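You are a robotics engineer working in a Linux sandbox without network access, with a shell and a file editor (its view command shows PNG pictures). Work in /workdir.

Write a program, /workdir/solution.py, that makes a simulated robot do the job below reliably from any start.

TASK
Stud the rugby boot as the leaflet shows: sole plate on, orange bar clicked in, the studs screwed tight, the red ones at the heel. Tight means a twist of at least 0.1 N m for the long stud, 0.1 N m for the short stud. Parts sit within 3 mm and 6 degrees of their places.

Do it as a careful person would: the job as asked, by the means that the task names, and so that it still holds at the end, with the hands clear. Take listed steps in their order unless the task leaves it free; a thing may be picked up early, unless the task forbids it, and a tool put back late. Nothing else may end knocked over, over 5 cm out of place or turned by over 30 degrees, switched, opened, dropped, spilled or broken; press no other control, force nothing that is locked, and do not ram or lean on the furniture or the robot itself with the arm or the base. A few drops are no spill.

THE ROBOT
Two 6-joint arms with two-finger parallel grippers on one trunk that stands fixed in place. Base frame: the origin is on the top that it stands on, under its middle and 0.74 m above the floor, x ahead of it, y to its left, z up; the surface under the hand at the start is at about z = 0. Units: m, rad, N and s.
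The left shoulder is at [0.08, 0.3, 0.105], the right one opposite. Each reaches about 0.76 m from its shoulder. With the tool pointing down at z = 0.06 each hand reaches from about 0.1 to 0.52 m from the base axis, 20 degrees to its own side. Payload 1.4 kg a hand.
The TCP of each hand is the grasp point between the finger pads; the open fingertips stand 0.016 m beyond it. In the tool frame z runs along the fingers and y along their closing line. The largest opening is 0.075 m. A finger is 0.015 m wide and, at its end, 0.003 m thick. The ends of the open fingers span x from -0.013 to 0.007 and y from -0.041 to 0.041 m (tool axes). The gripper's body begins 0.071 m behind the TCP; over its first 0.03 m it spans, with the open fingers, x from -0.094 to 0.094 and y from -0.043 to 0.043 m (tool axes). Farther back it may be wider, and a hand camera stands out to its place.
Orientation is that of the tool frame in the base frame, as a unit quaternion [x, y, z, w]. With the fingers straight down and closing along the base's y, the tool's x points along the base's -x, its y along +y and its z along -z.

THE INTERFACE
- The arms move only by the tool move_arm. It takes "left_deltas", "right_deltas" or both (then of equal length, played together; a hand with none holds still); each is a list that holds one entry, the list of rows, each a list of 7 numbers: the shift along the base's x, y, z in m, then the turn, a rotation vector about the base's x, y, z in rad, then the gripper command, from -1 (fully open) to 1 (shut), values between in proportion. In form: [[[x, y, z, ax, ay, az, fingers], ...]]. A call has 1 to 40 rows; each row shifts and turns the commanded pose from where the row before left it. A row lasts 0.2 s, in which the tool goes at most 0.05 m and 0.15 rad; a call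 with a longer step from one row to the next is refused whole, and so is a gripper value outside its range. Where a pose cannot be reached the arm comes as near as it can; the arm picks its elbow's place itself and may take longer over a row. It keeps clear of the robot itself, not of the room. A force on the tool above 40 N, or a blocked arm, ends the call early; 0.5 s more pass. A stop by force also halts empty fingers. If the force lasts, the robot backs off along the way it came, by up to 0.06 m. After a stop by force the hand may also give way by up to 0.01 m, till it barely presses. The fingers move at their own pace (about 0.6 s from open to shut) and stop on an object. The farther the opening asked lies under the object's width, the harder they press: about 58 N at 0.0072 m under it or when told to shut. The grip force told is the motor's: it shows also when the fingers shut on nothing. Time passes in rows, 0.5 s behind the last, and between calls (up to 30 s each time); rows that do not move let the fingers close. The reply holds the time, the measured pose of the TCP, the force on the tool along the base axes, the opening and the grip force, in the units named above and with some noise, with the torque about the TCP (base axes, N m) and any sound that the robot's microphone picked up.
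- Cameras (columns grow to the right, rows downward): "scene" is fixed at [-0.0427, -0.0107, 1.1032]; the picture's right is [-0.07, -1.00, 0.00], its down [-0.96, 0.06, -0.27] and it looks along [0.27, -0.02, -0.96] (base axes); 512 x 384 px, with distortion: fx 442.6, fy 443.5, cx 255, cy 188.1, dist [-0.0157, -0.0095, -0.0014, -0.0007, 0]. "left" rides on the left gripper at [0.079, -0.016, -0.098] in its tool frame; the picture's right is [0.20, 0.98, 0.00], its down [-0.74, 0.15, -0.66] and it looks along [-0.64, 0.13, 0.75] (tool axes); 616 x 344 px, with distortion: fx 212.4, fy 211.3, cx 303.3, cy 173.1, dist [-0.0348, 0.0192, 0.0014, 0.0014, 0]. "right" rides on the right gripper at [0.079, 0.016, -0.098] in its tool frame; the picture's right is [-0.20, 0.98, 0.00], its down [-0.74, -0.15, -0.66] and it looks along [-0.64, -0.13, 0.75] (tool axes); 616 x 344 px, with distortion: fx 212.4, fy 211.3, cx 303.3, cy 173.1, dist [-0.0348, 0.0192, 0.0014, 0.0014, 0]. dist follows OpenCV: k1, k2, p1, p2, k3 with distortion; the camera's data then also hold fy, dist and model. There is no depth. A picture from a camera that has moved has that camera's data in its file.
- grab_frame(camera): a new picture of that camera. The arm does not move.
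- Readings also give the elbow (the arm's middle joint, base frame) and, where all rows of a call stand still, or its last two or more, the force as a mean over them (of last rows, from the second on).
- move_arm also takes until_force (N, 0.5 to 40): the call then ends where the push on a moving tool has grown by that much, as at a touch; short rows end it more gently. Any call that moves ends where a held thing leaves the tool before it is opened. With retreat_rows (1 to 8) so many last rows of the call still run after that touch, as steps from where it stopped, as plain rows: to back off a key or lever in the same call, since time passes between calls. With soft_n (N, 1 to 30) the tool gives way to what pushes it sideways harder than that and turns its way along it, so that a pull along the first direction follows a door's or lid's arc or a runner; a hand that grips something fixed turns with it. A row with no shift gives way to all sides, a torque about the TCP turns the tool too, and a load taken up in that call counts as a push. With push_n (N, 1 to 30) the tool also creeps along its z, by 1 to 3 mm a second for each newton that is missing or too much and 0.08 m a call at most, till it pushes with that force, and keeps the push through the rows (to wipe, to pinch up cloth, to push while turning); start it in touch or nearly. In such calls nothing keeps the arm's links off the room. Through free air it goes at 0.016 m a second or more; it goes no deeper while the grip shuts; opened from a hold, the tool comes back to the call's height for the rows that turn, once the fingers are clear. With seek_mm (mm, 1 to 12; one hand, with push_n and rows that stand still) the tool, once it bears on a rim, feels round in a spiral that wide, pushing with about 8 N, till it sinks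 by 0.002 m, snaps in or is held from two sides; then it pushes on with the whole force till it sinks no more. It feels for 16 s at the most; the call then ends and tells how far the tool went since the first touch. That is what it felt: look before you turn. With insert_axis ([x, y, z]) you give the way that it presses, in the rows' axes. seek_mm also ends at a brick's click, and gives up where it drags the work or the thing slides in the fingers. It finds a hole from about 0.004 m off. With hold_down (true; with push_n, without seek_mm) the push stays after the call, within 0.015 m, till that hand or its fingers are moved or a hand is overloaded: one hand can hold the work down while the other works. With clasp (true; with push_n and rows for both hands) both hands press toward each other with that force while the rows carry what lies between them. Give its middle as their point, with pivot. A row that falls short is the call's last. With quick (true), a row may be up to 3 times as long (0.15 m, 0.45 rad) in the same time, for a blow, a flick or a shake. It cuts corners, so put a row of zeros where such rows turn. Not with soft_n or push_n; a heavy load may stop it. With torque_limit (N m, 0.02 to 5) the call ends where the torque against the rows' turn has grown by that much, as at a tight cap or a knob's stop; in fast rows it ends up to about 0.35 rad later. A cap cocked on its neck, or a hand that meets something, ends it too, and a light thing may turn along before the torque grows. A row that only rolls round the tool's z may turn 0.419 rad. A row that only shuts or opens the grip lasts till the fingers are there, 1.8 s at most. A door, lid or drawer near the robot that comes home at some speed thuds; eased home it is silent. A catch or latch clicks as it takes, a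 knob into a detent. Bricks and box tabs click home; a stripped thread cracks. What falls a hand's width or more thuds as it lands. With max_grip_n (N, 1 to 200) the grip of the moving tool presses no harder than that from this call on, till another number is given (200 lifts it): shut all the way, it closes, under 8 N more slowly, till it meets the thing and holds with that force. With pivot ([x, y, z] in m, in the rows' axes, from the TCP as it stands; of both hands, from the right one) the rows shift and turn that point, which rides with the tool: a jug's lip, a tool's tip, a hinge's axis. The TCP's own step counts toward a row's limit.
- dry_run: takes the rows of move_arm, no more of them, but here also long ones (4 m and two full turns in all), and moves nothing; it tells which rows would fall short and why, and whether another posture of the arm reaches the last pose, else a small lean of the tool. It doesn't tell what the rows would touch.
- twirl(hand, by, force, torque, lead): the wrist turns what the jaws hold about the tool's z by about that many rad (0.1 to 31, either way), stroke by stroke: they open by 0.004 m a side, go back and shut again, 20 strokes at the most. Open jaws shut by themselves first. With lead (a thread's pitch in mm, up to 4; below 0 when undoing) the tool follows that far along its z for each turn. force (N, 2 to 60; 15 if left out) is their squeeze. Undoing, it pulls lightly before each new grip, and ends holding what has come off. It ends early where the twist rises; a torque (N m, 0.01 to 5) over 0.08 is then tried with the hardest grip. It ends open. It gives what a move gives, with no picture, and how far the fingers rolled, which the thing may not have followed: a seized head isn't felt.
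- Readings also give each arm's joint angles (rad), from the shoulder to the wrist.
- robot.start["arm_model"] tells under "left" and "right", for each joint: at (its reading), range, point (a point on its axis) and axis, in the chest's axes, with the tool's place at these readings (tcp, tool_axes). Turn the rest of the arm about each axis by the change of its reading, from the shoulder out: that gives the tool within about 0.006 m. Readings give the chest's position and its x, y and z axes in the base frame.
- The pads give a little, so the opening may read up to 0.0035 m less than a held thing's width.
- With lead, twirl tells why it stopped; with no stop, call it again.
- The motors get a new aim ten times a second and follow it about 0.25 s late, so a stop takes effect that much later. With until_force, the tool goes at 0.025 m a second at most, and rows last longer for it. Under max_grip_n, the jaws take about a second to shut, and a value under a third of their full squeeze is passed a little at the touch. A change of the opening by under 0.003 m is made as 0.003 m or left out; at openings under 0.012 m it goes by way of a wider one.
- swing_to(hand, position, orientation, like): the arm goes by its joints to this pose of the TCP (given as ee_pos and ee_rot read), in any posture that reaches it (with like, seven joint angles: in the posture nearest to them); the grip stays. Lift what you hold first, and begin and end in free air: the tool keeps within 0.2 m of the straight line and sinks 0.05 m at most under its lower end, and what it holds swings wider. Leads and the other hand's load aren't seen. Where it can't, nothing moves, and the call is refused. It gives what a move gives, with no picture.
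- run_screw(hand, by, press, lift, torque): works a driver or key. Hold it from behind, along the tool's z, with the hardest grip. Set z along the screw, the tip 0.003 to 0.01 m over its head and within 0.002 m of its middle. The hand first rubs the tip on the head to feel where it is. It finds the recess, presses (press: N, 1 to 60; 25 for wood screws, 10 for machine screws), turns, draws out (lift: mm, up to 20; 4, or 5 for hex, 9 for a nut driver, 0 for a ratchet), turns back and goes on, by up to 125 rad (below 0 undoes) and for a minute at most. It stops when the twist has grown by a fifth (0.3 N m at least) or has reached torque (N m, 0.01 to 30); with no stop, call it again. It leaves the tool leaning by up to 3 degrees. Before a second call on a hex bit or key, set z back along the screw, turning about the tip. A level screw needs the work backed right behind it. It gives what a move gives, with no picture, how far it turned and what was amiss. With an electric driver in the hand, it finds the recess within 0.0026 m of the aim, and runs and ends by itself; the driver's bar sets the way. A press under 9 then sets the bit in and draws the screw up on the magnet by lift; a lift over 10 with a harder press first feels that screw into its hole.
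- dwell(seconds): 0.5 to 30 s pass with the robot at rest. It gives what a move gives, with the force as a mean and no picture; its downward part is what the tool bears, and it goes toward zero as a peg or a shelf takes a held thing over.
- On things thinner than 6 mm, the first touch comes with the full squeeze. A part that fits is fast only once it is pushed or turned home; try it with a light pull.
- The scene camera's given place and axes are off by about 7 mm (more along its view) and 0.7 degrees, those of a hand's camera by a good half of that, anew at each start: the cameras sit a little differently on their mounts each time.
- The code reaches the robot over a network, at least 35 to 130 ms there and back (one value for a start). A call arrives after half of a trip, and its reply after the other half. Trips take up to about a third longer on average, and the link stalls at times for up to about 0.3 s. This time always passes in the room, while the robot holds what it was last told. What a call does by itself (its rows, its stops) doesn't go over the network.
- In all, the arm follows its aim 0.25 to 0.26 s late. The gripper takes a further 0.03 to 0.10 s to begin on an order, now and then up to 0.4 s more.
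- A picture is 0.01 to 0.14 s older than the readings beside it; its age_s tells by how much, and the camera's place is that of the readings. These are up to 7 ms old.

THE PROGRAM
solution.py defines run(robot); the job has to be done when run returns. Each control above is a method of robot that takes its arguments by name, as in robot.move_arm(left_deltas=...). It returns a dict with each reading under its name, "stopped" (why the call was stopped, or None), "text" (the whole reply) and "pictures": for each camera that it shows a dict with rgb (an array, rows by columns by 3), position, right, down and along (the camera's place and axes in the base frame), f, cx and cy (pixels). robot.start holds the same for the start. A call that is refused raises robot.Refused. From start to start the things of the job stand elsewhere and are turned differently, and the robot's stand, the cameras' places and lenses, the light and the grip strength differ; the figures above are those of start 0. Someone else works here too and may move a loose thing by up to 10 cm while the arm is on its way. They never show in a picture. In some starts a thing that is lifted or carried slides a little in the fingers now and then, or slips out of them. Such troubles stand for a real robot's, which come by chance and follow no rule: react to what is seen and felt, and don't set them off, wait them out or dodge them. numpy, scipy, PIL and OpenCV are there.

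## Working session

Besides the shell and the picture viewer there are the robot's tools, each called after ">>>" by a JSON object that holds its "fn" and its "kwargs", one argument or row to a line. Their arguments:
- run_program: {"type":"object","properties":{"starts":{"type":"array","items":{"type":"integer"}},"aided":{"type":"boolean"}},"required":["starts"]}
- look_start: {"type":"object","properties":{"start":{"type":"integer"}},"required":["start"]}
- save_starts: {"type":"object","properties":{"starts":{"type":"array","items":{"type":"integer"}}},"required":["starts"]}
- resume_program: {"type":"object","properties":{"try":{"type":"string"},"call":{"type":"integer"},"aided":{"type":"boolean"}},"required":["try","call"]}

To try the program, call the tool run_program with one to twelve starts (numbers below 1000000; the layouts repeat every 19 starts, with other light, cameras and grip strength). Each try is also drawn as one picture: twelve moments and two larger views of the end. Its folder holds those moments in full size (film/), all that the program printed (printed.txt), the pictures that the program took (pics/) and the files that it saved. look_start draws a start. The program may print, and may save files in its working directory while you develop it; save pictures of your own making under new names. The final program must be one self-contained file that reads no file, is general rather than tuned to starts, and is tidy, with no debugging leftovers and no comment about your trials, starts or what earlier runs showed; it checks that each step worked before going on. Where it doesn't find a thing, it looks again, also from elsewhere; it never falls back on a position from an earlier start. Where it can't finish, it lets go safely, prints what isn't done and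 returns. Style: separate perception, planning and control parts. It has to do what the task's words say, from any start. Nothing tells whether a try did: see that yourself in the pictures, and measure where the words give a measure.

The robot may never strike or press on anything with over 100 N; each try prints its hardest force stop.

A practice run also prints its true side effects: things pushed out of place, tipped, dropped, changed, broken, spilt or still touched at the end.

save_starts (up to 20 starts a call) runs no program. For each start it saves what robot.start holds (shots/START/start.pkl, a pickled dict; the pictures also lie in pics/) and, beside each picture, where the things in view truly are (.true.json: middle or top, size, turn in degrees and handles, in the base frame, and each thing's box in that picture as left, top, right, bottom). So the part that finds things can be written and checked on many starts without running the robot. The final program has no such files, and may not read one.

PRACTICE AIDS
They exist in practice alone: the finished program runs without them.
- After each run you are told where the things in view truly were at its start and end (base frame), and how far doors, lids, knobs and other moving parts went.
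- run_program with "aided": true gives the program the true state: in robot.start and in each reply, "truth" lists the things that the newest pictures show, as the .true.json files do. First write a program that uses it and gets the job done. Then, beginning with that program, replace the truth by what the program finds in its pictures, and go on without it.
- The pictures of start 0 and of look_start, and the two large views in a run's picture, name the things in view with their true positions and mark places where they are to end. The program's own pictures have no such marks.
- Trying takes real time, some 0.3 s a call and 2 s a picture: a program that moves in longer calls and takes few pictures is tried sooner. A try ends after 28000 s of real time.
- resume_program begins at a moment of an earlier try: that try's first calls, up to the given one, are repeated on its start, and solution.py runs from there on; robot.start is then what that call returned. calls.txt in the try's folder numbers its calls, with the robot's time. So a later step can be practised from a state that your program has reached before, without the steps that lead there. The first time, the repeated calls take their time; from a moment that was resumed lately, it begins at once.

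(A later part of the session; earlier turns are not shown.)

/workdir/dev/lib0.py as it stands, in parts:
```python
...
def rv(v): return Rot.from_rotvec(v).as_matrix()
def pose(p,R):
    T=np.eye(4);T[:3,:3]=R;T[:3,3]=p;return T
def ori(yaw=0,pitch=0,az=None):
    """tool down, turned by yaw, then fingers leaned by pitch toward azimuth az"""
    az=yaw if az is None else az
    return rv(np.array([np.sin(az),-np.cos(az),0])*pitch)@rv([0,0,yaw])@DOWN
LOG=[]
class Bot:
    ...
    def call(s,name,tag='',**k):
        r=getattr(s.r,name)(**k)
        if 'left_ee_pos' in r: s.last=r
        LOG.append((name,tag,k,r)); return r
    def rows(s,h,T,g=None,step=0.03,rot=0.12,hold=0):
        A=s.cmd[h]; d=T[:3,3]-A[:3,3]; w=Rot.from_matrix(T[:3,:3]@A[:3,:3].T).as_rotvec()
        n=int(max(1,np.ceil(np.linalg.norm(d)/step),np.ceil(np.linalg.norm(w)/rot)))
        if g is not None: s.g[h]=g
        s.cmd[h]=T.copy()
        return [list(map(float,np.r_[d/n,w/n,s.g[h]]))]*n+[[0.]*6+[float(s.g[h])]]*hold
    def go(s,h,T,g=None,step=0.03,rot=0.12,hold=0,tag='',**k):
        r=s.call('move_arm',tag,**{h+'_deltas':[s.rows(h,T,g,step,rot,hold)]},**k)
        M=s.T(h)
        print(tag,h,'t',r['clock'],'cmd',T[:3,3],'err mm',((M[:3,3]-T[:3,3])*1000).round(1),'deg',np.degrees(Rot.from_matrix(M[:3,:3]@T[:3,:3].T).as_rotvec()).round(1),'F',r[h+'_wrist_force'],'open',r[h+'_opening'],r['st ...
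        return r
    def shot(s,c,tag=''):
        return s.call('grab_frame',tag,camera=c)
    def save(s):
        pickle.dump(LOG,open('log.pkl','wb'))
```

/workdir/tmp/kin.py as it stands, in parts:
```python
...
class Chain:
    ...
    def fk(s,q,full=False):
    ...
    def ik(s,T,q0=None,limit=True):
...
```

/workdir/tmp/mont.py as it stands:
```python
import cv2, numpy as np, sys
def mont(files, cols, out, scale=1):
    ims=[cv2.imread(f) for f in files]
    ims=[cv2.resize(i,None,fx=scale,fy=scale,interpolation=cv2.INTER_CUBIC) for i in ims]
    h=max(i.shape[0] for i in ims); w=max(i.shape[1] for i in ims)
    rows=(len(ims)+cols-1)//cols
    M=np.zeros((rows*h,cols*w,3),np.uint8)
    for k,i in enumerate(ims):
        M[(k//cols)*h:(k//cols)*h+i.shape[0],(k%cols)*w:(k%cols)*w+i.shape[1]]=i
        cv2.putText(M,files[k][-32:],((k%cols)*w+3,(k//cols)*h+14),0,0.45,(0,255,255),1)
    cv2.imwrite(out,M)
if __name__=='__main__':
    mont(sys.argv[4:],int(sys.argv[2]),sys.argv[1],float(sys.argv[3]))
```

```bash
cd /workdir; ls -R runs/003_start0 | head -80; cut -c1-700 runs/003_start0/printed.txt | head -70; head -5 runs/003_start0/calls.txt | cut -c1-300
```

```text
runs/003_start0:
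calls.txt
film
film.png
log.pkl
pics
printed.txt
solution.py

runs/003_start0/film:
00_0s.png
01_6s.png
02_6s.png
03_13s.png
04_13s.png
05_19s.png
06_19s.png
07_25s.png
08_25s.png
09_31s.png
10_31s.png
11_32s.png

runs/003_start0/pics:
000_left.json
000_left.png
000_right.json
000_right.png
000_scene.json
000_scene.png
002_right.json
002_right.png
006_right.json
006_right.png
009_right.json
009_right.png
011_right.json
011_right.png
013_right.json
013_right.png
015_right.json
015_right.png
018_right.json
018_right.png
020_right.json
020_right.png
022_right.json
022_right.png
024_right.json
024_right.png
028_left.json
028_left.png
030_left.json
030_left.png
032_left.json
032_left.png
035_left.json
035_left.png
037_left.json
037_left.png
041_left.json
041_left.png
043_left.json
043_left.png
['Refused', 'start']
up right t 1.2 cmd [ 0.36 -0.3   0.17] err mm [-1.3  4.2  1.1] deg [ 0.7  0.9 -0.2] F [4.3, 1.5, 3.7] open 0.075 None []
clock: 1.2
left_ee_pos: [0.3973, 0.2943, 0.1146]
left_ee_rot: [-0.003, 1.0, -0.005, -0.005]
left_wrist_force: [0.2, -0.7, -0.1]
left_wrist_torque: [-0.01, -0.02, 0.02]
left_opening: 0.075
left_grasp_force: 0.0
left_joint angles: [0.009, 0.438, 0.0, 1.332, 1.382, 1.56, 0.016]
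left_elbow: [0.1921, 0.2991, 0.3439]
right_ee_pos: [0.3587, -0.2958, 0.1711]
right_ee_rot: [0.002, 0.996, 0.006, 0.092]
right_wrist_force: [4.3, 1.5, 3.7]
right_wrist_torque: [0.07, 0.04, -0.05]
right_opening: 0.075
right_grasp_force: 0.1
right_joint angles: [0.007, 0.113, 0.0, 1.504, 1.337, 1.56, 0.012]
right_elbow: [0.11, -0.3, 0.367]
right joints allow a turn about the tool's z of: [2.094, -2.094]
chest position: [-0.0, -0.0, 0.1048]
chest axes: [[1.0, 0.0, 0.0], [0.0, 1.0, 0.0], [0.0, 0.0, 1.0]]
dict_keys(['stopped', 'text', 'clock', 'left_ee_pos', 'left_ee_rot', 'left_wrist_force', 'left_wrist_torque', 'left_opening', 'left_grasp_force', 'left_joint angles', 'left_elbow', 'right_ee_pos', 'right_ee_rot', 'right_wrist_force', 'right_wrist_torque', 'right_opening', 'right_grasp_force', 'right_joint angles', 'right_elbow', "right joints allow a turn about the tool's z of", 'chest position', 'chest axes', 'truth', 'pictures'])
taken
dict_keys(['stopped', 'text', 'taken', 'truth', 'pictures'])
{'stopped': None, 'text': 'right hand would fall short: row 1 (row 1: joint 4 at its end (1 is at the shoulder); short by 0.181 m and 0.0 rad; no clear posture reaches the last pose from here)', 'right hand would fall short': 'row 1 (row 1: joint 4 at its end (1 is at the shoulder); short by 0.181 m and 0.0 rad; no clear posture reaches the last pose from here)', 'truth': [{'name': 'sole plate', 'centre': [0.509, 0.336, 0.015], 'size': [0.284, 0.099, 0.005], 'yaw': -9.0, 'tilt': 0, 'foot_top_z': [0.012, 0.017]}, {'name': 'torsion bar', 'centre': [0.256, 0.108, 0.007], 'size': [0.06, 0.014, 0.014], 'yaw': 61.0, 'tilt': 0, 'foot_top_z': [0.0, 0.014]}, {'name': 'long stud', 'centre': [0.43, -0.
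up left t 2.4 cmd [0.36 0.3  0.17] err mm [-0.8 -2.8  1.7] deg [-0.6  0.9  0.1] F [4.6, -2.0, 3.4] open 0.075 None []
a right t 4.2 cmd [ 0.36 -0.18  0.2 ] err mm [-0.4 -2.2 -0.2] deg [-0.3 -0.5 -1.4] F [-5.1, -2.2, -4.2] open 0.075 None []
b right t 5.7 cmd [ 0.38 -0.08  0.18] err mm [-5.4 -2.6 -0.9] deg [-0.3  1.2  0.5] F [-3.6, -3.5, -3.5] open 0.075 None []
c right t 7.0 cmd [ 0.4  -0.    0.18] err mm [-4.7 -3.9  0. ] deg [-0.3  0.6  0.3] F [-5.4, -5.2, -4.2] open 0.075 None []
d right t 9.0 cmd [ 0.4  -0.1   0.22] err mm [ 0.8  6.6 -3. ] deg [-0.1  1.   2.3] F [4.2, 3.8, 3.5] open 0.075 None []
leaf right t 10.6 cmd [ 0.42 -0.08  0.25] err mm [-0.6 -0.2  2.5] deg [ 0.6 -0.2  0.6] F [-5.3, -6.3, -6.3] open 0.0 None []
back right t 12.8 cmd [ 0.3  -0.25  0.17] err mm [ 6.6  0.4 -3.5] deg [-1.3 -0.2 -1.3] F [6.2, 1.2, 2.8] open 0.0 None []
holder right t 14.4 cmd [ 0.32 -0.28  0.07] err mm [0.  0.1 4.2] deg [-0.3 -0.5 -0.5] F [-0.2, 0.3, 3.1] open 0.075 None []
stud right t 15.8 cmd [ 0.42  -0.28   0.045] err mm [1.3 1.1 1.1] deg [-0.5 -1.3 -0.3] F [-7.5, 1.5, -1.2] open 0.075 None []
stud right t 17.1 cmd [ 0.41  -0.2    0.045] err mm [-0.6 -2.   3.6] deg [-0.2 -0.9  1. ] F [-8.5, -2.2, -0.9] open 0.075 None []
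back right t 19.1 cmd [ 0.3  -0.3   0.17] err mm [ 4.9  0.6 -4. ] deg [-0.5 -0.1 -0.9] F [2.2, 0.9, 0.5] open 0.075 None []
a left t 20.8 cmd [0.38 0.18 0.2 ] err mm [-1.1  2.9  0.8] deg [ 0.2 -0.8  1.4] F [-4.8, 2.3, -4.6] open 0.075 None []
b left t 22.1 cmd [0.39 0.1  0.17] err mm [-6.7  4.7  0.4] deg [ 0.7  0.9 -1. ] F [-5.0, 3.7, -4.4] open 0.075 None []
c left t 23.3 cmd [0.39 0.02 0.17] err mm [-6.6  4.3  1.7] deg [ 0.4  0.7 -0.9] F [-5.7, 5.9, -5.7] open 0.075 None []
bar left t 25.3 cmd [0.25 0.15 0.17] err mm [ 2.5 -5.9  0.8] deg [-0.8 -0.4 -1.5] F [2.2, -3.5, 2.9] open 0.075 None []
bar left t 26.9 cmd [0.25 0.12 0.05] err mm [-4.6  9.6 17.9] deg [1.1 0.3 0. ] F [-1.8, 1.4, 12.4] open 0.075 None []
bar left t 28.6 cmd [0.25 0.2  0.15] err mm [ 2.5 -1.4 -6.5] deg [ 0.6 -0.   0.7] F [-0.1, 0.0, -2.4] open 0.075 None []
plate left t 30.9 cmd [0.45 0.34 0.08] err mm [0.1 2.2 2.8] deg [ 0.7 -1.3 -1. ] F [-10.2, -1.4, -4.1] open 0.075 None []
plate left t 32.1 cmd [0.52 0.34 0.08] err mm [-7.1  3.3  6.5] deg [ 0.6  0.4 -0.6] F [-12.2, -1.2, -4.4] open 0.075 None []
1 1.2 s move_arm
2 1.2 s grab_frame
3 1.3 s dry_run
4 2.4 s move_arm
5 4.2 s move_arm
```

View /workdir/runs/003_start0/film.png

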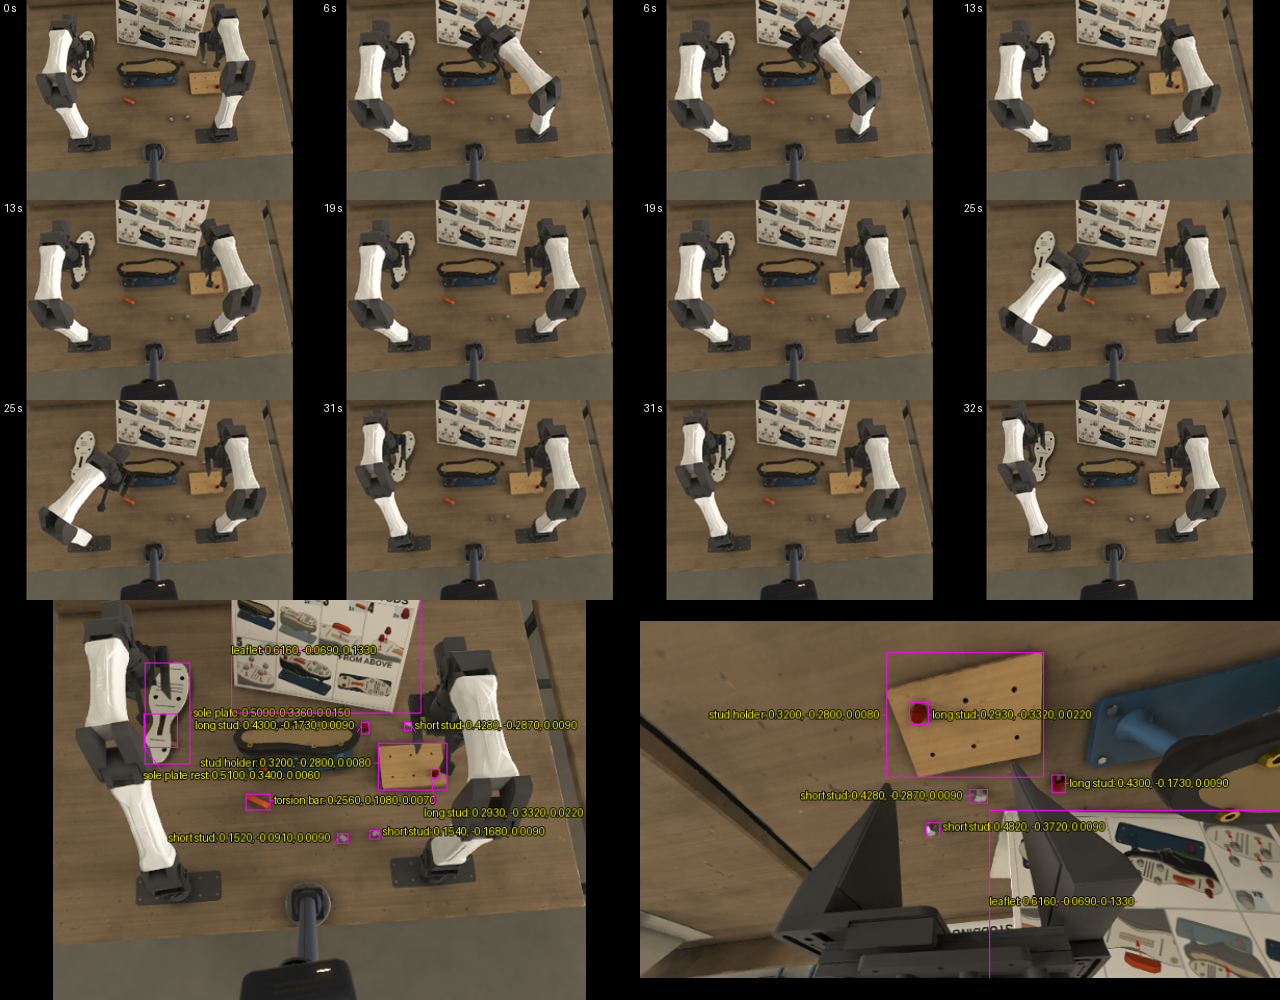

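```bash
cd /workdir; P=runs/003_start0/pics; python3 tmp/mont.py tmp/a.png 3 1 $P/006_right.png $P/009_right.png $P/011_right.png $P/013_right.png $P/015_right.png $P/018_right.png $P/020_right.png $P/022_right.png $P/024_right.png $P/028_left.png $P/030_left.png $P/032_left.png $P/035_left.png $P/037_left.png $P/041_left.png
```

```text
(no output)
```

View /workdir/tmp/a.png

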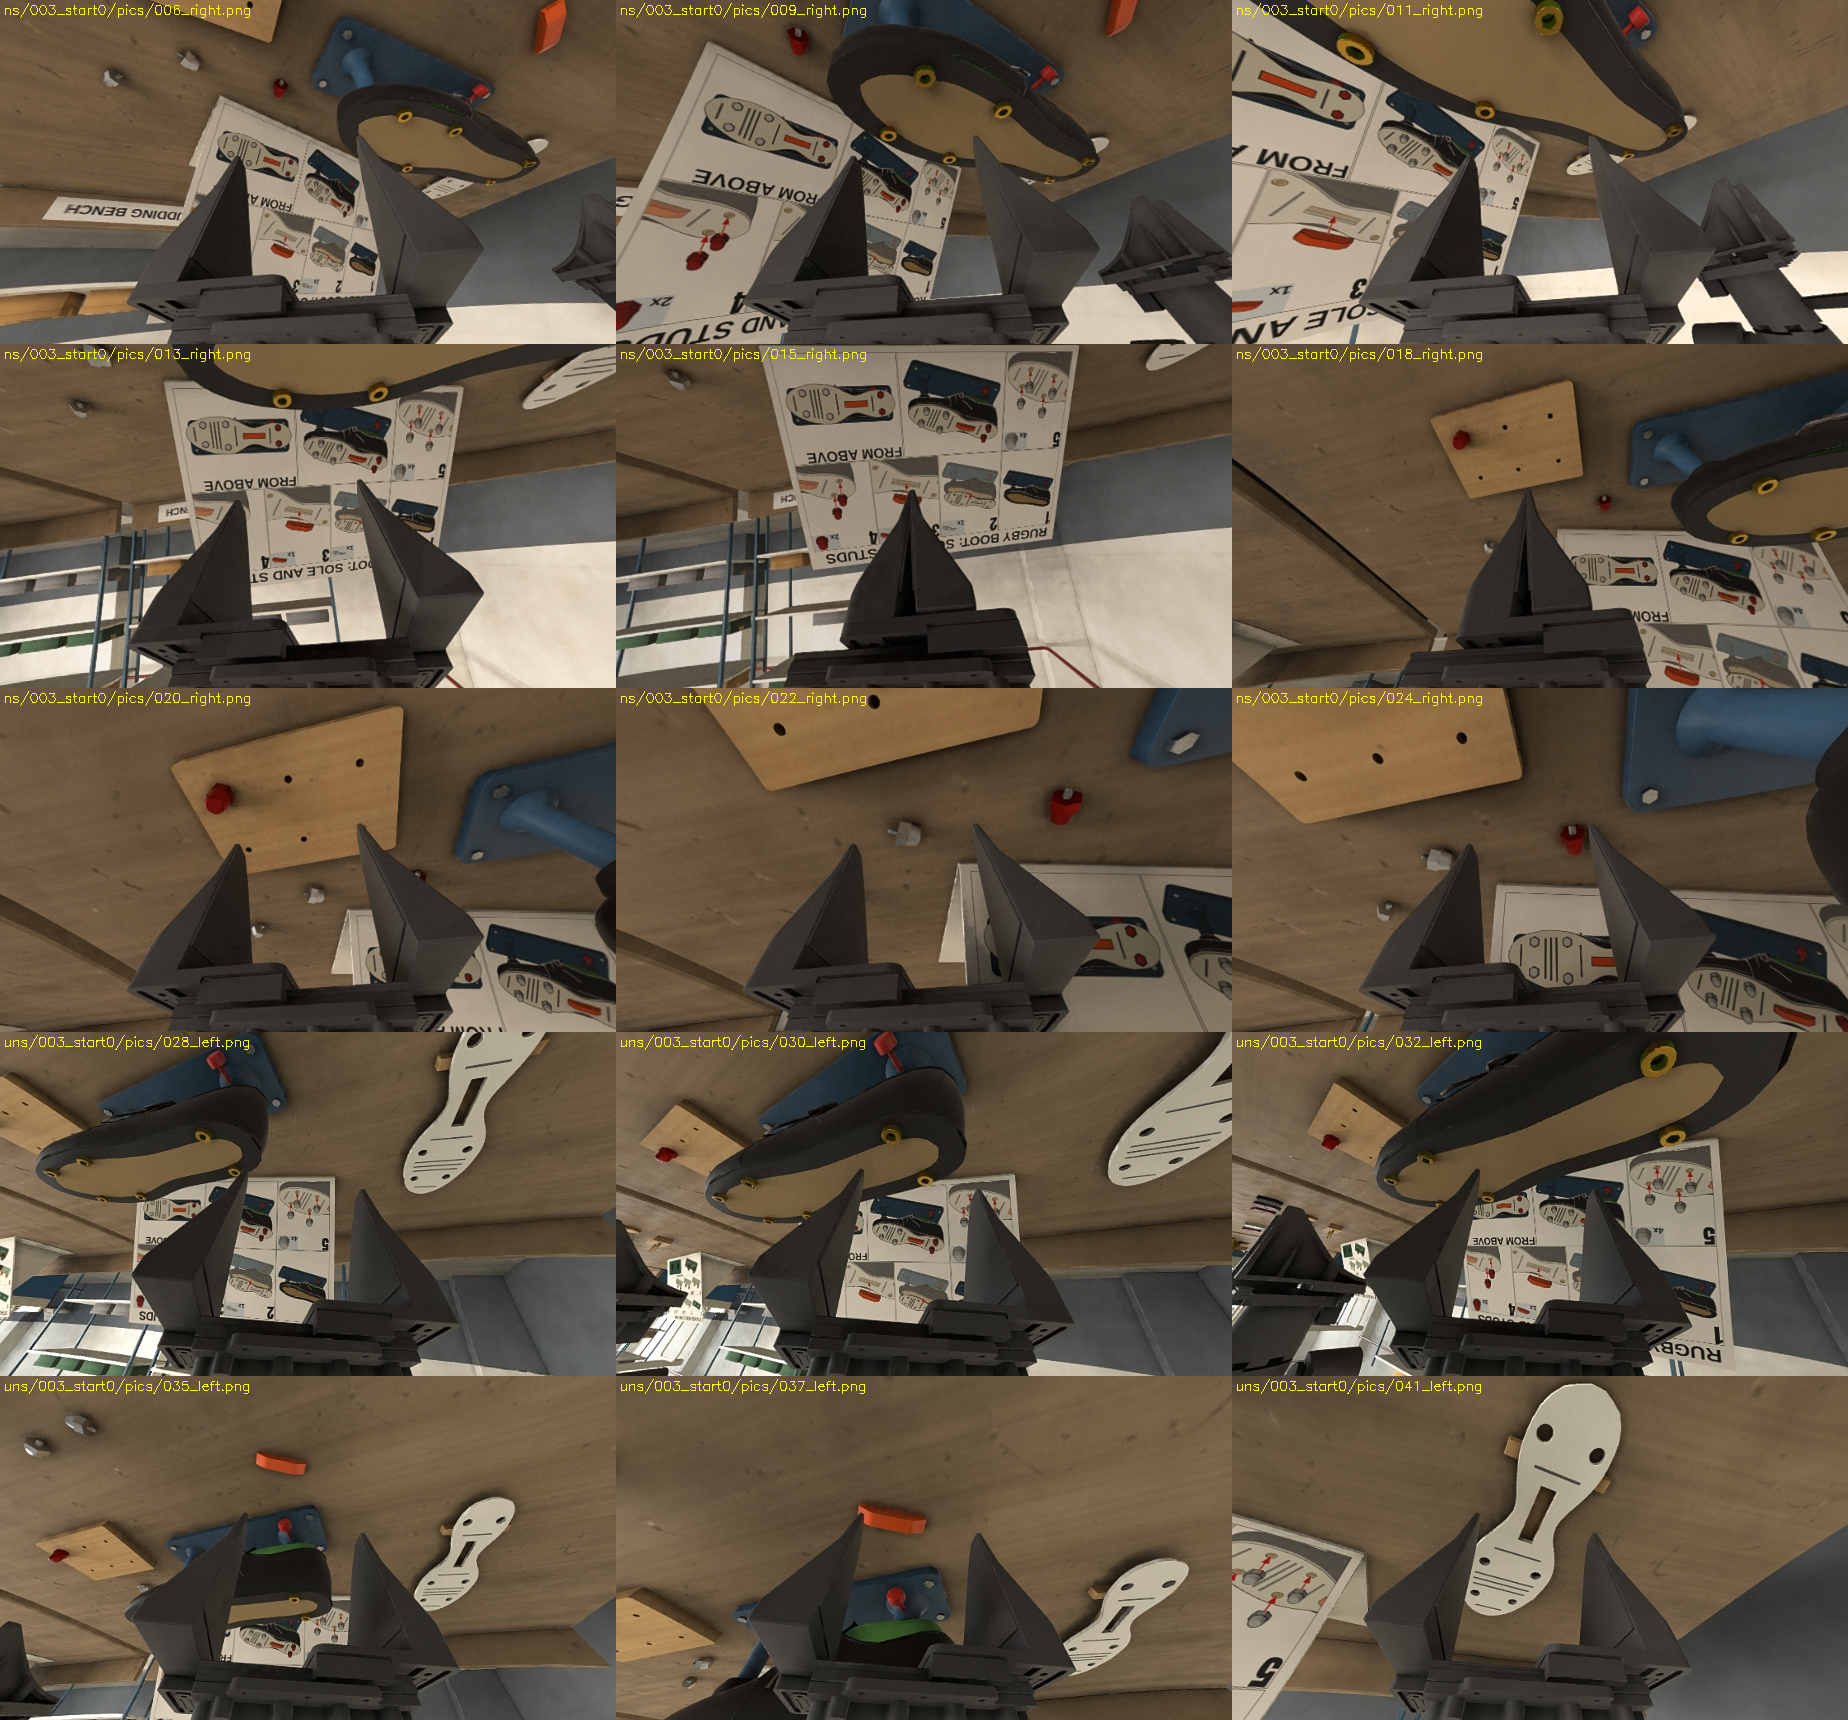

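```bash
cd /workdir; cat > tmp/crop.py <<'E'
import cv2,numpy as np,sys
def crops(specs,out,cols=3,size=600):
    ims=[]
    for f,x,y,r in specs:
        I=cv2.imread(f) if isinstance(f,str) else f
        s=size/(2*r)
        M=np.array([[s,0,size/2-s*x],[0,s,size/2-s*y]])
        ims.append(cv2.warpAffine(I,M,(size,size),flags=cv2.INTER_CUBIC))
    while len(ims)%cols: ims.append(ims[0]*0)
    cv2.imwrite(out,np.vstack([np.hstack(ims[i:i+cols]) for i in range(0,len(ims),cols)]))
E
python3 - <<'E'
import sys; sys.path.insert(0,'tmp')
from crop import *
P='runs/003_start0/pics/'
crops([(P+'022_right.png',290,145,30),(P+'022_right.png',450,118,30),(P+'020_right.png',218,110,30),(P+'037_left.png',277,143,45),(P+'032_left.png',427,30,30),(P+'011_right.png',110,200,70),(P+'013_right.png',240,95,65),(P+'013_right.png',345,95,65),(P+'041_left.png',310,120,125)],'tmp/a.png',3,500)
E
```

```text
(no output)
```

View /workdir/tmp/a.png

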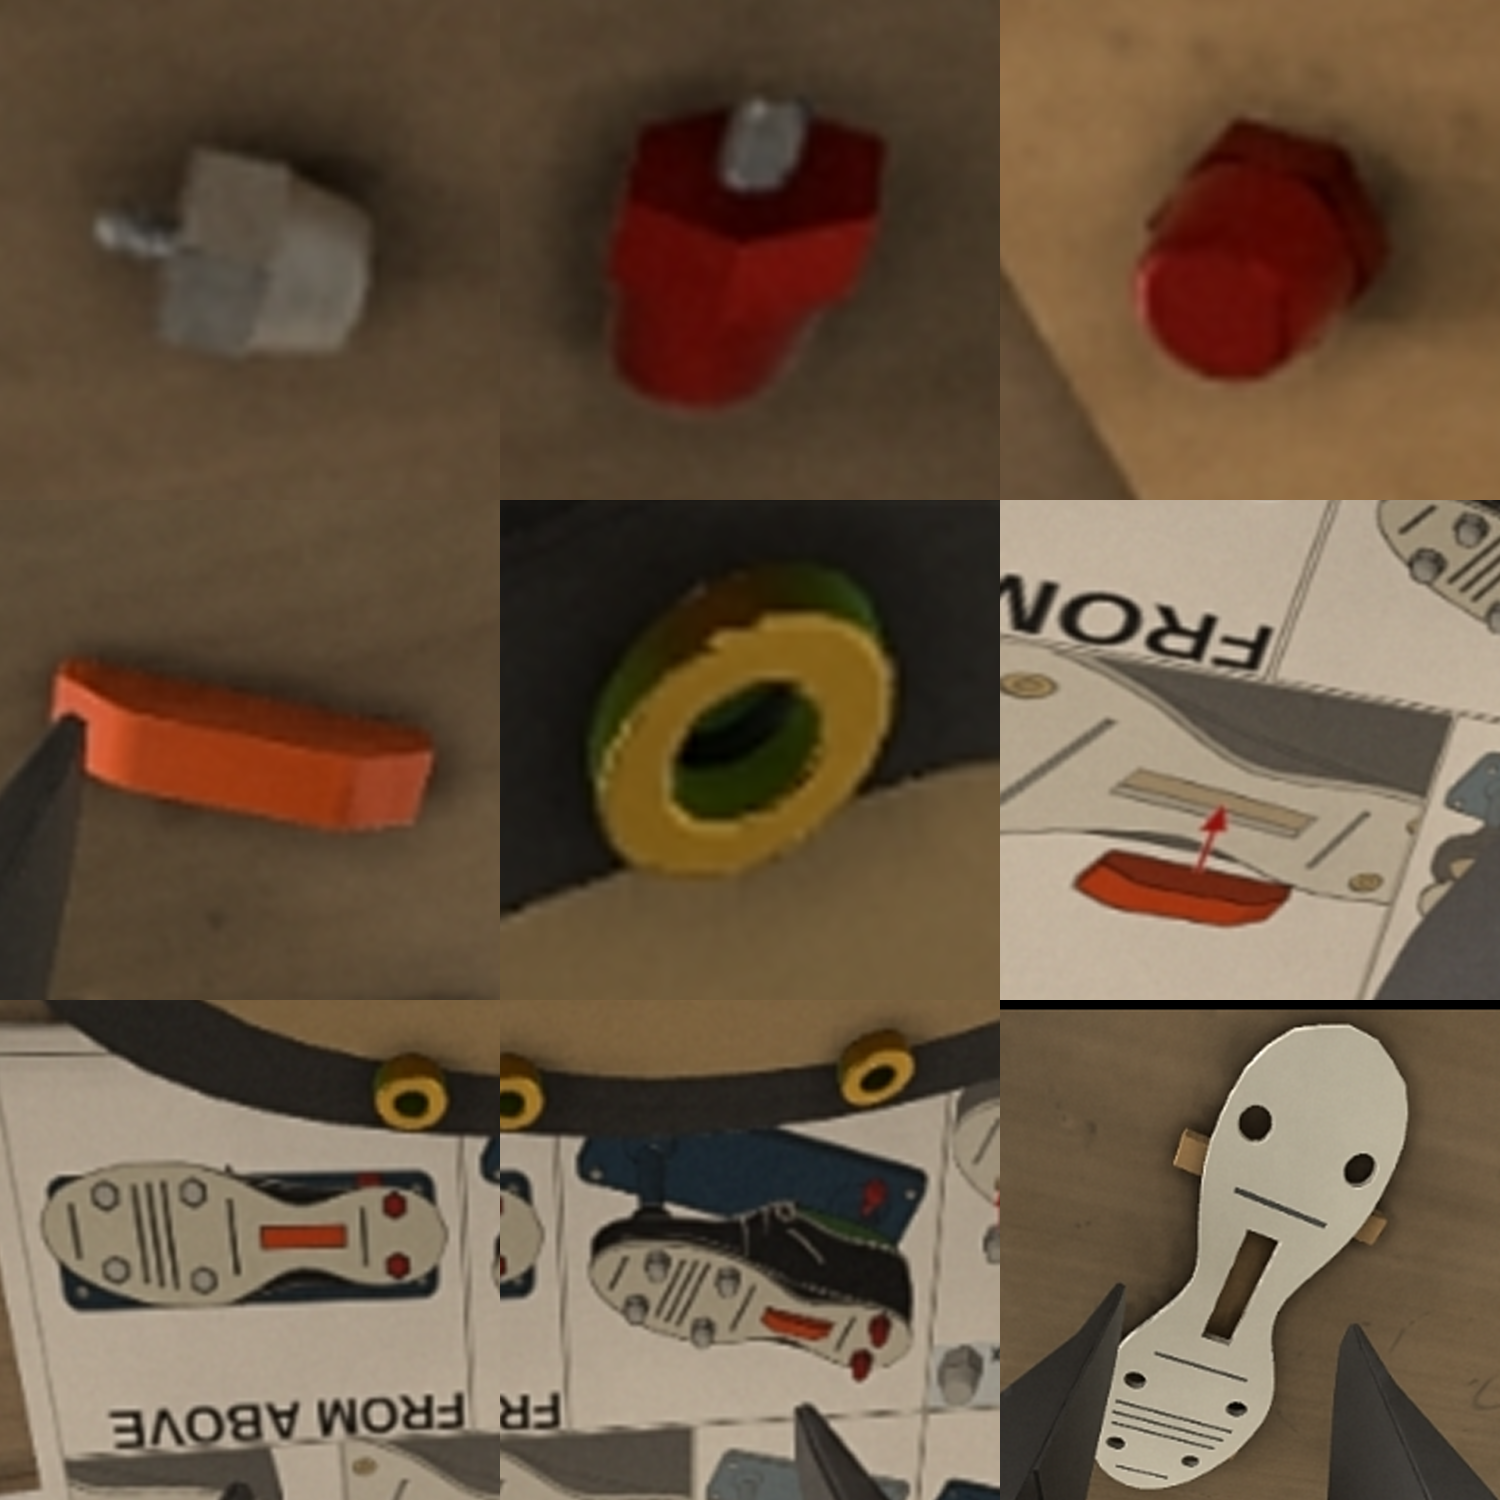

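```bash
cd /workdir; cat > tmp/cam.py <<'E'
import numpy as np, cv2, json
np.set_printoptions(precision=4, suppress=True, linewidth=170)
class Cam:
    def __init__(s,p):
        if isinstance(p,str):
            im=cv2.imread(p+'.png')[:,:,::-1].copy(); p=json.load(open(p+'.json')); p['rgb']=im
        s.rgb=p['rgb']; s.K=np.array([[p['f'],0,p['cx']],[0,p['fy'],p['cy']],[0,0,1]]); s.dist=np.array(p['dist'],float)
        s.R=np.array([p['right'],p['down'],p['along']]).T; u,_,v=np.linalg.svd(s.R); s.R=u@v; s.p=np.array(p['position'])
    def rays(s,uv):
        x=cv2.undistortPoints(np.array(uv,float).reshape(-1,1,2),s.K,s.dist)[:,0]
        return np.c_[x,np.ones(len(x))]@s.R.T
    def plane(s,uv,z):
        r=s.rays(uv); return s.p+r*((z-s.p[2])/r[:,2])[:,None]
    def proj(s,P):
        X=(np.array(P,float).reshape(-1,3)-s.p)@s.R
        return cv2.projectPoints(X,np.zeros(3),np.zeros(3),s.K,s.dist)[0][:,0]
E
python3 - <<'E'
import sys; sys.path.insert(0,'tmp')
from cam import *
P='runs/003_start0/pics/'
# order: heel near, heel far, mid near, mid far, toe near, toe far
obs={'006_right':{0:(529,162),1:(491,182),2:(455,131),4:(404,117),5:(407,168)},
'009_right':{0:(1090-616,160),1:(1049-616,181),2:(1003-616,111),3:(949-616,159),4:(925-616,77),5:(888-616,136)},
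'011_right':{0:(1675-1232,131),1:(1632-1232,155),2:(1549-1232,19),3:(1485-1232,111),5:(1355-1232,50)},
'013_right':{3:(378,394-344),5:(282,400-344)},
'018_right':{4:(1767-1232,486-344),5:(1739-1232,539-344),3:(1827-1232,535-344)},
'028_left':{0:(204,1137-1032),1:(234,1173-1032),2:(84,1162-1032),3:(140,1197-1032),4:(51,1173-1032),5:(102,1199-1032)},
'030_left':{0:(891-616,1136-1032),1:(926-616,1181-1032),2:(751-616,1184-1032),4:(717-616,1195-1032)},
'032_left':{0:(1659-1232,1062-1032),1:(1673-1232,1139-1032),2:(1425-1232,1160-1032),3:(1487-1232,1198-1032),4:(1391-1232,1182-1032)},
'000_scene':{0:(189,138.7),1:(188.7,121.7),2:(250.3,139.7),3:(248.7,115.7),4:(276,137.7),5:(274.3,117.7)}}
cams={k:Cam(P+k) for k in obs}
for sel in ('right','left',''):
  print(sel)
  for i in range(6):
    A=np.zeros((3,3));b=np.zeros(3)
    for k,o in obs.items():
        if i in o and sel in k:
            r=cams[k].rays([o[i]])[0];r/=np.linalg.norm(r);M=np.eye(3)-np.outer(r,r);A+=M;b+=M@cams[k].p
    X=np.linalg.solve(A,b)
    print(i,X,[ (k[:5],(cams[k].proj(X)[0]-o[i]).round(0).tolist()) for k,o in obs.items() if i in o and sel in k][:4])
c=Cam(P+'041_left')
z=lambda x,y:((x-1000-250)/2+310,(y-1000-250)/2+120)
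H=c.plane([z(1255,1123),z(1360,1168),z(1135,1380),z(1236,1409),z(1116,1442),z(1190,1461),z(1249,1231),z(1279,1240),z(1231,1343),z(1201,1335),z(1320,1024),z(1130,1489)],0.017);print(H)
print(np.linalg.norm(H[0]-H[1]),np.linalg.norm(H[2]-H[3]),np.linalg.norm(H[4]-H[5]),np.linalg.norm(H[0]-H[2]),np.linalg.norm(H[0]-H[4]),np.linalg.norm(H[-1]-H[-2]))
E
```

```text
right
0 [0.366  0.1662 0.121 ] [('006_r', [2.0, 2.0]), ('009_r', [-1.0, -2.0]), ('011_r', [-1.0, -0.0])]
1 [0.4123 0.1507 0.1315] [('006_r', [1.0, 2.0]), ('009_r', [2.0, -2.0]), ('011_r', [-2.0, -0.0])]
2 [ 0.3428 -0.0304  0.1397] [('006_r', [1.0, 0.0]), ('009_r', [-1.0, -2.0]), ('011_r', [-2.0, 4.0])]
3 [ 0.4002 -0.0346  0.1463] [('009_r', [0.0, -2.0]), ('011_r', [-2.0, -1.0]), ('013_r', [3.0, -5.0]), ('018_r', [3.0, 6.0])]
4 [ 0.3478 -0.0877  0.1331] [('006_r', [0.0, -2.0]), ('009_r', [2.0, -0.0]), ('018_r', [-1.0, 4.0])]
5 [ 0.372  -0.0956  0.164 ] [('006_r', [-19.0, -11.0]), ('009_r', [12.0, 2.0]), ('011_r', [-27.0, -8.0]), ('013_r', [-3.0, 1.0])]
left
0 [0.359  0.097  0.1355] [('028_l', [-1.0, 2.0]), ('030_l', [3.0, -1.0]), ('032_l', [-2.0, -4.0])]
1 [0.4023 0.0969 0.1406] [('028_l', [-0.0, 2.0]), ('030_l', [1.0, -0.0]), ('032_l', [-0.0, -4.0])]
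2 [ 0.3493 -0.0721  0.1245] [('028_l', [-0.0, 5.0]), ('030_l', [-0.0, -2.0]), ('032_l', [-0.0, -4.0])]
3 [ 0.4027 -0.0477  0.1411] [('028_l', [-1.0, 3.0]), ('032_l', [1.0, -5.0])]
4 [ 0.3323 -0.0646  0.1542] [('028_l', [-4.0, 4.0]), ('030_l', [-0.0, 3.0]), ('032_l', [3.0, -9.0])]
5 [0.2747 0.2465 0.278 ] [('028_l', [0.0, 0.0])]

0 [0.3512 0.1061 0.1462] [('006_r', [2.0, 4.0]), ('009_r', [-2.0, 1.0]), ('011_r', [-2.0, -1.0]), ('028_l', [-4.0, 1.0])]
1 [0.3925 0.1053 0.1496] [('006_r', [3.0, 2.0]), ('009_r', [2.0, -1.0]), ('011_r', [-5.0, -1.0]), ('028_l', [-2.0, 2.0])]
2 [ 0.3403 -0.0321  0.144 ] [('006_r', [5.0, 1.0]), ('009_r', [2.0, -0.0]), ('011_r', [0.0, 3.0]), ('028_l', [-0.0, 5.0])]
3 [ 0.3985 -0.0339  0.1473] [('009_r', [2.0, -2.0]), ('011_r', [-0.0, -1.0]), ('013_r', [5.0, -6.0]), ('018_r', [8.0, 6.0])]
4 [ 0.3406 -0.0927  0.1421] [('006_r', [6.0, -3.0]), ('009_r', [3.0, -3.0]), ('018_r', [7.0, 4.0]), ('028_l', [1.0, 5.0])]
5 [ 0.3838 -0.0894  0.1532] [('006_r', [-25.0, -12.0]), ('009_r', [12.0, 1.0]), ('011_r', [8.0, 6.0]), ('013_r', [10.0, -3.0])]
[[0.4042 0.341  0.017 ]
 [0.4119 0.3823 0.017 ]
 [0.5397 0.3041 0.017 ]
 [0.5537 0.3624 0.017 ]
 [0.5984 0.2937 0.017 ]
 [0.6112 0.3421 0.017 ]
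 [0.4439 0.3472 0.017 ]
 [0.4456 0.3602 0.017 ]
 [0.5045 0.3506 0.017 ]
 [0.502  0.3352 0.017 ]
 [0.3737 0.3544 0.017 ]
 [0.6541 0.3034 0.017 ]]
0.0420876633312892 0.05999024878843163 0.04999532264724891 0.1403979898239067 0.19985477359494389 0.2850067876564962
```

```bash
cd /workdir; cat > tmp/an1.py <<'E'
import sys; sys.path.insert(0,'tmp'); sys.path.insert(0,'dev')
from kin import *; from lib0 import *
L=pickle.load(open(sys.argv[1],'rb'))
st=L[0][3]
C={h:Chain(st['arm_model'][h],np.array(st['chest position'])) for h in('left','right')}
T=lambda r,h:pose(r[h+'_ee_pos'],Rot.from_quat(r[h+'_ee_rot']).as_matrix())
cmd={h:T(st,h) for h in C}
for n,tag,k,r in L[1:]:
    if n!='move_arm':continue
    for h in C:
        if h+'_deltas' in k:
            for row in k[h+'_deltas'][0]:
                cmd[h][:3,3]+=row[:3]; cmd[h][:3,:3]=rv(row[3:6])@cmd[h][:3,:3]
            q=np.array(r[h+'_joint angles'])[[0,1,3,4,5,6]]
            F=C[h].fk(q);M=T(r,h)
            qc,e=C[h].ik(cmd[h],q)
            print(h[0],tag.ljust(6),'fkerr',((F-M)[:3,3]*1000).round(1),'q',q,'q-qc mrad',((q-qc)*1000).round(0),'%.4f'%e)
E
python3 tmp/an1.py runs/003_start0/log.pkl
```

```text
r up     fkerr [0.1 0.2 0.4] q [0.007 0.113 1.504 1.337 1.56  0.012] q-qc mrad [  7.   8. -16.  20. -11.  12.] 0.0000
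l up     fkerr [ 0.7  0.1 -0.1] q [0.003 0.119 1.497 1.34  1.562 0.009] q-qc mrad [  3.  14. -23.  23.  -9.   9.] 0.0000
r a      fkerr [-0.5 -0.1 -0.5] q [ 0.374  0.117  1.393  1.332  1.518 -0.195] q-qc mrad [ -2. -13.  19. -12.  13.  20.] 0.0000
r b      fkerr [-0.5 -0.  -0.7] q [ 0.595  0.264  1.314  1.187  1.52  -0.103] q-qc mrad [ -1.  -6.  10.  18. -10.  -7.] 0.0000
r c      fkerr [-0.1  0.  -0.4] q [ 0.714  0.433  1.105  1.117  1.524 -0.08 ] q-qc mrad [ -1. -16.  21.   7.  -6.  -6.] 0.0000
r d      fkerr [ 0.1  0.3 -0.5] q [0.648 0.131 1.407 1.014 1.941 0.492] q-qc mrad [  4.  19. -12.  -3. -27. -29.] 0.0000
r leaf   fkerr [-0.2  0.1  0.2] q [0.651 0.265 1.098 1.176 1.96  0.524] q-qc mrad [ -4. -12.   8.  -9. -14.  -7.] 0.0000
r back   fkerr [-0.3 -0.2 -0.1] q [0.18  0.096 1.559 1.487 1.592 0.202] q-qc mrad [  6.  21.  -9. -12.  21.  28.] 0.0000
r holder fkerr [-0.1  0.  -0. ] q [0.07  0.136 1.881 1.117 1.58  0.077] q-qc mrad [  4. -11.  -6.   9.   9.  11.] 0.0000
r stud   fkerr [-0.1 -0.4 -0.2] q [0.054 0.525 1.47  1.124 1.58  0.061] q-qc mrad [  5. -18.  20. -25.   9.  11.] 0.0000
r stud   fkerr [-0.3  0.3 -0.5] q [0.25  0.532 1.452 1.145 1.578 0.23 ] q-qc mrad [  1. -19.  14.  -8.   7. -19.] 0.0000
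r back   fkerr [-0.2  0.  -0.3] q [0.005 0.072 1.588 1.48  1.58  0.021] q-qc mrad [  5.  14.   2. -17.   9.  21.] 0.0000
l a      fkerr [ 0.1  0.1 -0.1] q [ 0.351  0.187  1.306  1.344  1.513 -0.215] q-qc mrad [ -3. -20.  23. -16.  14.  21.] 0.0000
l b      fkerr [-0.1 -0.   0.1] q [ 0.538  0.29   1.304  1.222  1.513 -0.169] q-qc mrad [ -1. -14.  13.  21.  -3. -17.] 0.0000
l c      fkerr [-0.2 -0.1 -0.5] q [ 0.696  0.384  1.194  1.133  1.515 -0.108] q-qc mrad [  0. -15.  12.  20. -11. -14.] 0.0000
l bar    fkerr [-0.4  0.  -0.2] q [ 0.66  -0.016  1.646  1.4    1.574  0.136] q-qc mrad [  8.   9. -12. -10. -12. -15.] 0.0000
l bar    fkerr [-0.2  0.2 -0.2] q [0.714 0.127 1.922 1.11  1.583 0.215] q-qc mrad [ -8. -39. -25.  81.  12.  -7.] 0.0000
l bar    fkerr [ 0.3  0.2 -0.1] q [ 0.49  -0.035  1.787  1.393  1.58   0.003] q-qc mrad [  3.  13.  15. -24.   9.  16.] 0.0000
l plate  fkerr [ 0.4  0.1 -0.5] q [-0.091  0.646  1.134  1.339  1.581 -0.11 ] q-qc mrad [  1. -23.  25. -25.  10. -18.] 0.0000
l plate  fkerr [0.2 0.1 0.2] q [-0.089  0.761  0.911  1.276  1.562 -0.099] q-qc mrad [ -4. -27.  19.  13.   8. -16.] 0.0000
```

```bash
cd /workdir; sed -n '1,/^if __name__/p' tmp/kin.py | head -n -1 > dev/kin.py; cat > dev/e2.py <<'E'
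def run(robot):
    b=Bot(robot); LOG.append(('start','',{},robot.start))
    st=robot.start
    C={h:Chain(st['arm_model'][h],np.array(st['chest position'])) for h in('left','right')}
    try:
        b.go('right',pose([0.3,-0.45,0.17],ori(-0.5,0.3)),tag='up')
        h='right'
        q0,_=C[h].ik(b.cmd[h])
        for j in range(6):
            q=q0.copy()
            for d in [.06]+[-.008]*8+[-.002]*4+[.008]*8:
                q[j]+=d
                b.call('move_arm','j%d'%j,right_deltas=[b.rows(h,C[h].fk(q),hold=1)])
            b.call('move_arm','j%d'%j,right_deltas=[b.rows(h,C[h].fk(q0),hold=1)])
        b.call('dwell','dw',seconds=3.0)
        # gripper pictures
        for yaw,g in((0,-1),(0,1),(1.57,1),(1.57,-1),(-1.57,-1),(-1.57,1)):
            b.go('right',pose([0.15,-0.55,0.15],ori(yaw,0.0)),g=g,hold=3,tag='pic'); b.shot('scene','grip')
            b.shot('right','grip')
    finally: b.save()
E
cat dev/lib0.py dev/kin.py dev/e2.py > solution.py
```

```text
(no output)
```

>>> {"fn": "run_program", "kwargs": {
  "starts": [4]
}}

```text
start 4: the program ran to its end; ended at 154 s after 152 calls; force stops 0; side effects: none; picture: runs/004_start4/film.png
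truly, at the start (base frame, m): sole plate middle [0.294, 0.353, 0.015], turned 16.0 degrees; torsion bar middle [0.201, 0.112, 0.007], turned 24.0 degrees; long stud middle [0.347, -0.228, 0.022], turned -90.0 degrees; long stud middle [0.41, -0.414, 0.009], turned 54.0 degrees; short stud middle [0.25, -0.149, 0.009], turned 37.0 degrees; short stud middle [0.14, -0.212, 0.009], turned 21.0 degrees; short stud middle [0.456, -0.229, 0.009], turned 16.0 degrees; short stud middle [0.459, -0.348, 0.009], turned -174.0 degrees; stud holder middle [0.32, -0.28, 0.008], turned -90.0 degrees; sole plate rest middle [0.293, 0.357, 0.006], turned 16.0 degrees; leaflet middle [0.619, -0.067, 0.133], turned -82.0 degrees
truly, at the end (base frame, m): sole plate middle [0.294, 0.353, 0.015], turned 16.0 degrees; torsion bar middle [0.201, 0.112, 0.007], turned 24.0 degrees; long stud middle [0.347, -0.228, 0.022], turned -90.0 degrees; long stud middle [0.41, -0.414, 0.009], turned 54.0 degrees; short stud middle [0.14, -0.212, 0.009], turned 21.0 degrees; short stud middle [0.456, -0.229, 0.009], turned 16.0 degrees; short stud middle [0.459, -0.348, 0.009], turned -174.0 degrees; sole plate rest middle [0.293, 0.357, 0.006], turned 16.0 degrees; stud holder middle [0.32, -0.28, 0.008], turned -90.0 degrees; leaflet middle [0.619, -0.067, 0.133], turned -82.0 degrees
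up right t 2.0 cmd [ 0.3  -0.45  0.17] err mm [-1.   1.1  2.6] deg [ 0.1  1.1 -0.9] F [4.4, -2.1, 4.3] open 0.0749 None []
pic right t 138.1 cmd [ 0.15 -0.55  0.15] err mm [ 0.6 -0.3  1. ] deg [-0.6 -1.1 -0.6] F [-1.5, 2.9, -1.2] open 0.0749 None []
pic right t 140.1 cmd [ 0.15 -0.55  0.15] err mm [ 0.5 -0.7  1. ] deg [-0.6 -1.  -0.2] F [0.7, 2.9, -0.5] open 0.0 None []
pic right t 142.8 cmd [ 0.15 -0.55  0.15] err mm [ 4.9 -2.8 -0.3] deg [  0.2  -0.4 -34.9] F [3.4, -3.8, 3.0] open 0.0 None []
pic right t 144.8 cmd [ 0.15 -0.55  0.15] err mm [ 4.6 -2.8 -0.4] deg [  0.2  -0.4 -34.9] F [2.4, -3.9, 3.3] open 0.0749 None []
pic right t 151.5 cmd [ 0.15 -0.55  0.15] err mm [ 5.  -2.  -0.5] deg [  0.4  -0.2 -32.4] F [2.3, -5.1, 2.2] open 0.0749 None []
pic right t 153.5 cmd [ 0.15 -0.55  0.15] err mm [ 4.5 -0.7 -1.6] deg [  0.7  -0.2 -32.8] F [2.5, -5.7, 2.7] open 0.0 None []
```

```bash
cd /workdir; cat > tmp/an2.py <<'E'
import sys; sys.path.insert(0,'tmp'); sys.path.insert(0,'dev')
from kin import *; from lib0 import *
L=pickle.load(open(sys.argv[1],'rb'))
st=L[0][3]
C={h:Chain(st['arm_model'][h],np.array(st['chest position'])) for h in('left','right')}
T=lambda r,h:pose(r[h+'_ee_pos'],Rot.from_quat(r[h+'_ee_rot']).as_matrix())
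cmd={h:T(st,h) for h in C}
last=None
for n,tag,k,r in L[1:]:
    if n!='move_arm':continue
    for h in C:
        if h+'_deltas' in k:
            for row in k[h+'_deltas'][0]:
                cmd[h][:3,3]+=row[:3]; cmd[h][:3,:3]=rv(row[3:6])@cmd[h][:3,:3]
            q=np.array(r[h+'_joint angles'])[[0,1,3,4,5,6]]
            qc,e=C[h].ik(cmd[h],q)
            if tag[0]=='j':
                j=int(tag[1])
                if tag!=last: print('\n',tag,((q-qc)*1000).round(0)); q0=qc[j]
                last=tag
                F,p,a=C[h].fk(q,True)
                tau=np.cross(a,F[:3,3]-p)@r[h+'_wrist_force']+a@r[h+'_wrist_torque']
                print('%d:%d(%.2f)'%((qc[j]-q0)*1000,(q[j]-qc[j])*1000,tau[j]),end=' ')
print()
print([ (n,r['right_ee_pos']) for n,t,k,r in L if n=='dwell' or t=='j5'][-2:])
E
python3 tmp/an2.py runs/004_start4/log.pkl; ls runs/004_start4/pics/*scene.png; python3 tmp/mont.py tmp/a.png 3 1.3 $(ls runs/004_start4/pics/*scene.png | tail -6)
```

```text
 j0 [ -1.  11. -14.  17.   7.  10.]
0:-1(-0.30) -8:3(0.21) -15:7(0.36) -23:8(0.39) -31:9(0.46) -39:8(0.06) -47:6(0.27) -55:7(0.53) -64:4(0.41) -66:5(0.33) -68:5(0.28) -70:4(0.35) -71:6(0.39) -64:1(-0.09) -56:-4(-0.22) -48:-5(-0.59) -40:-5(-0.19) -32:-4(-0.45) -24:-1(-0.10) -16:-2(-0.44) -8:-3(-0.13) -59:7(0.12) 
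 j1 [  7. -12.   0.   4.   7.   5.]
0:-12(-0.28) -8:-4(-0.17) -15:1(0.20) -23:9(-0.03) -31:12(-0.14) -39:17(0.40) -47:14(0.08) -55:13(0.10) -63:18(0.41) -65:20(0.23) -67:17(0.10) -69:19(0.29) -71:17(0.24) -63:9(-0.08) -56:1(0.14) -48:-4(0.27) -39:-12(-0.37) -32:-18(-0.29) -23:-11(0.20) -15:-13(0.05) -8:-20(-0.24) -59:16(0.17) 
 j2 [  1.  15. -16.   4.   6.   3.]
0:-15(-1.34) -8:-7(-0.56) -16:0(-0.20) -24:8(0.89) -31:14(1.02) -39:22(0.37) -47:21(0.80) -55:24(1.04) -63:20(0.77) -65:20(1.32) -68:15(1.43) -70:17(1.64) -72:14(1.36) -64:6(-0.12) -55:-1(-0.81) -47:-4(-1.97) -39:-12(-1.89) -31:-6(-2.26) -23:-7(-2.35) -15:-4(-1.99) -7:-9(-1.91) -60:16(1.16) 
 j3 [ 3.  8. 14. -9.  4.  3.]
0:-8(0.15) -7:0(-0.34) -15:8(0.89) -23:13(0.24) -31:7(-0.17) -39:11(0.29) -47:12(0.23) -55:12(-0.11) -63:14(-0.09) -65:16(0.64) -67:15(0.11) -69:14(-0.02) -71:14(-0.14) -63:6(-0.47) -55:-1(-0.22) -47:-7(0.08) -39:-10(0.10) -31:-11(-0.18) -23:-18(-0.33) -15:-13(-0.24) -7:-21(-1.04) -59:10(0.17) 
 j4 [ -0.   6.   9.   9. -14.   1.]
0:-14(-0.04) -8:-5(-0.08) -16:1(-0.13) -24:9(0.06) -32:8(-0.09) -40:9(0.03) -48:8(0.01) -56:8(0.10) -64:7(0.02) -66:9(0.07) -68:11(0.02) -70:6(0.05) -72:8(0.16) -64:0(-0.02) -56:-4(0.02) -48:-8(-0.12) -40:-9(-0.06) -32:-14(-0.11) -24:-8(0.03) -16:-9(0.07) -8:-13(-0.12) -60:12(0.11) 
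 j5 [ -0.   4.   4.   9.   7. -13.]
0:-12(-0.09) -7:-3(-0.01) -15:3(0.01) -23:11(0.01) -31:12(0.10) -39:9(0.09) -47:10(0.09) -55:11(0.13) -63:9(0.08) -65:9(0.09) -67:4(0.13) -69:6(0.07) -71:8(0.09) -63:2(-0.03) -55:-5(0.01) -47:-13(-0.10) -39:-16(-0.06) -31:-15(-0.07) -23:-15(-0.00) -15:-14(-0.05) -7:-13(-0.08) -59:8(0.13) 
[('move_arm', [0.2977, -0.4495, 0.1683]), ('dwell', [0.2977, -0.4497, 0.1684])]
runs/004_start4/pics/000_scene.png
runs/004_start4/pics/158_scene.png
runs/004_start4/pics/161_scene.png
runs/004_start4/pics/164_scene.png
runs/004_start4/pics/167_scene.png
runs/004_start4/pics/170_scene.png
runs/004_start4/pics/173_scene.png
```

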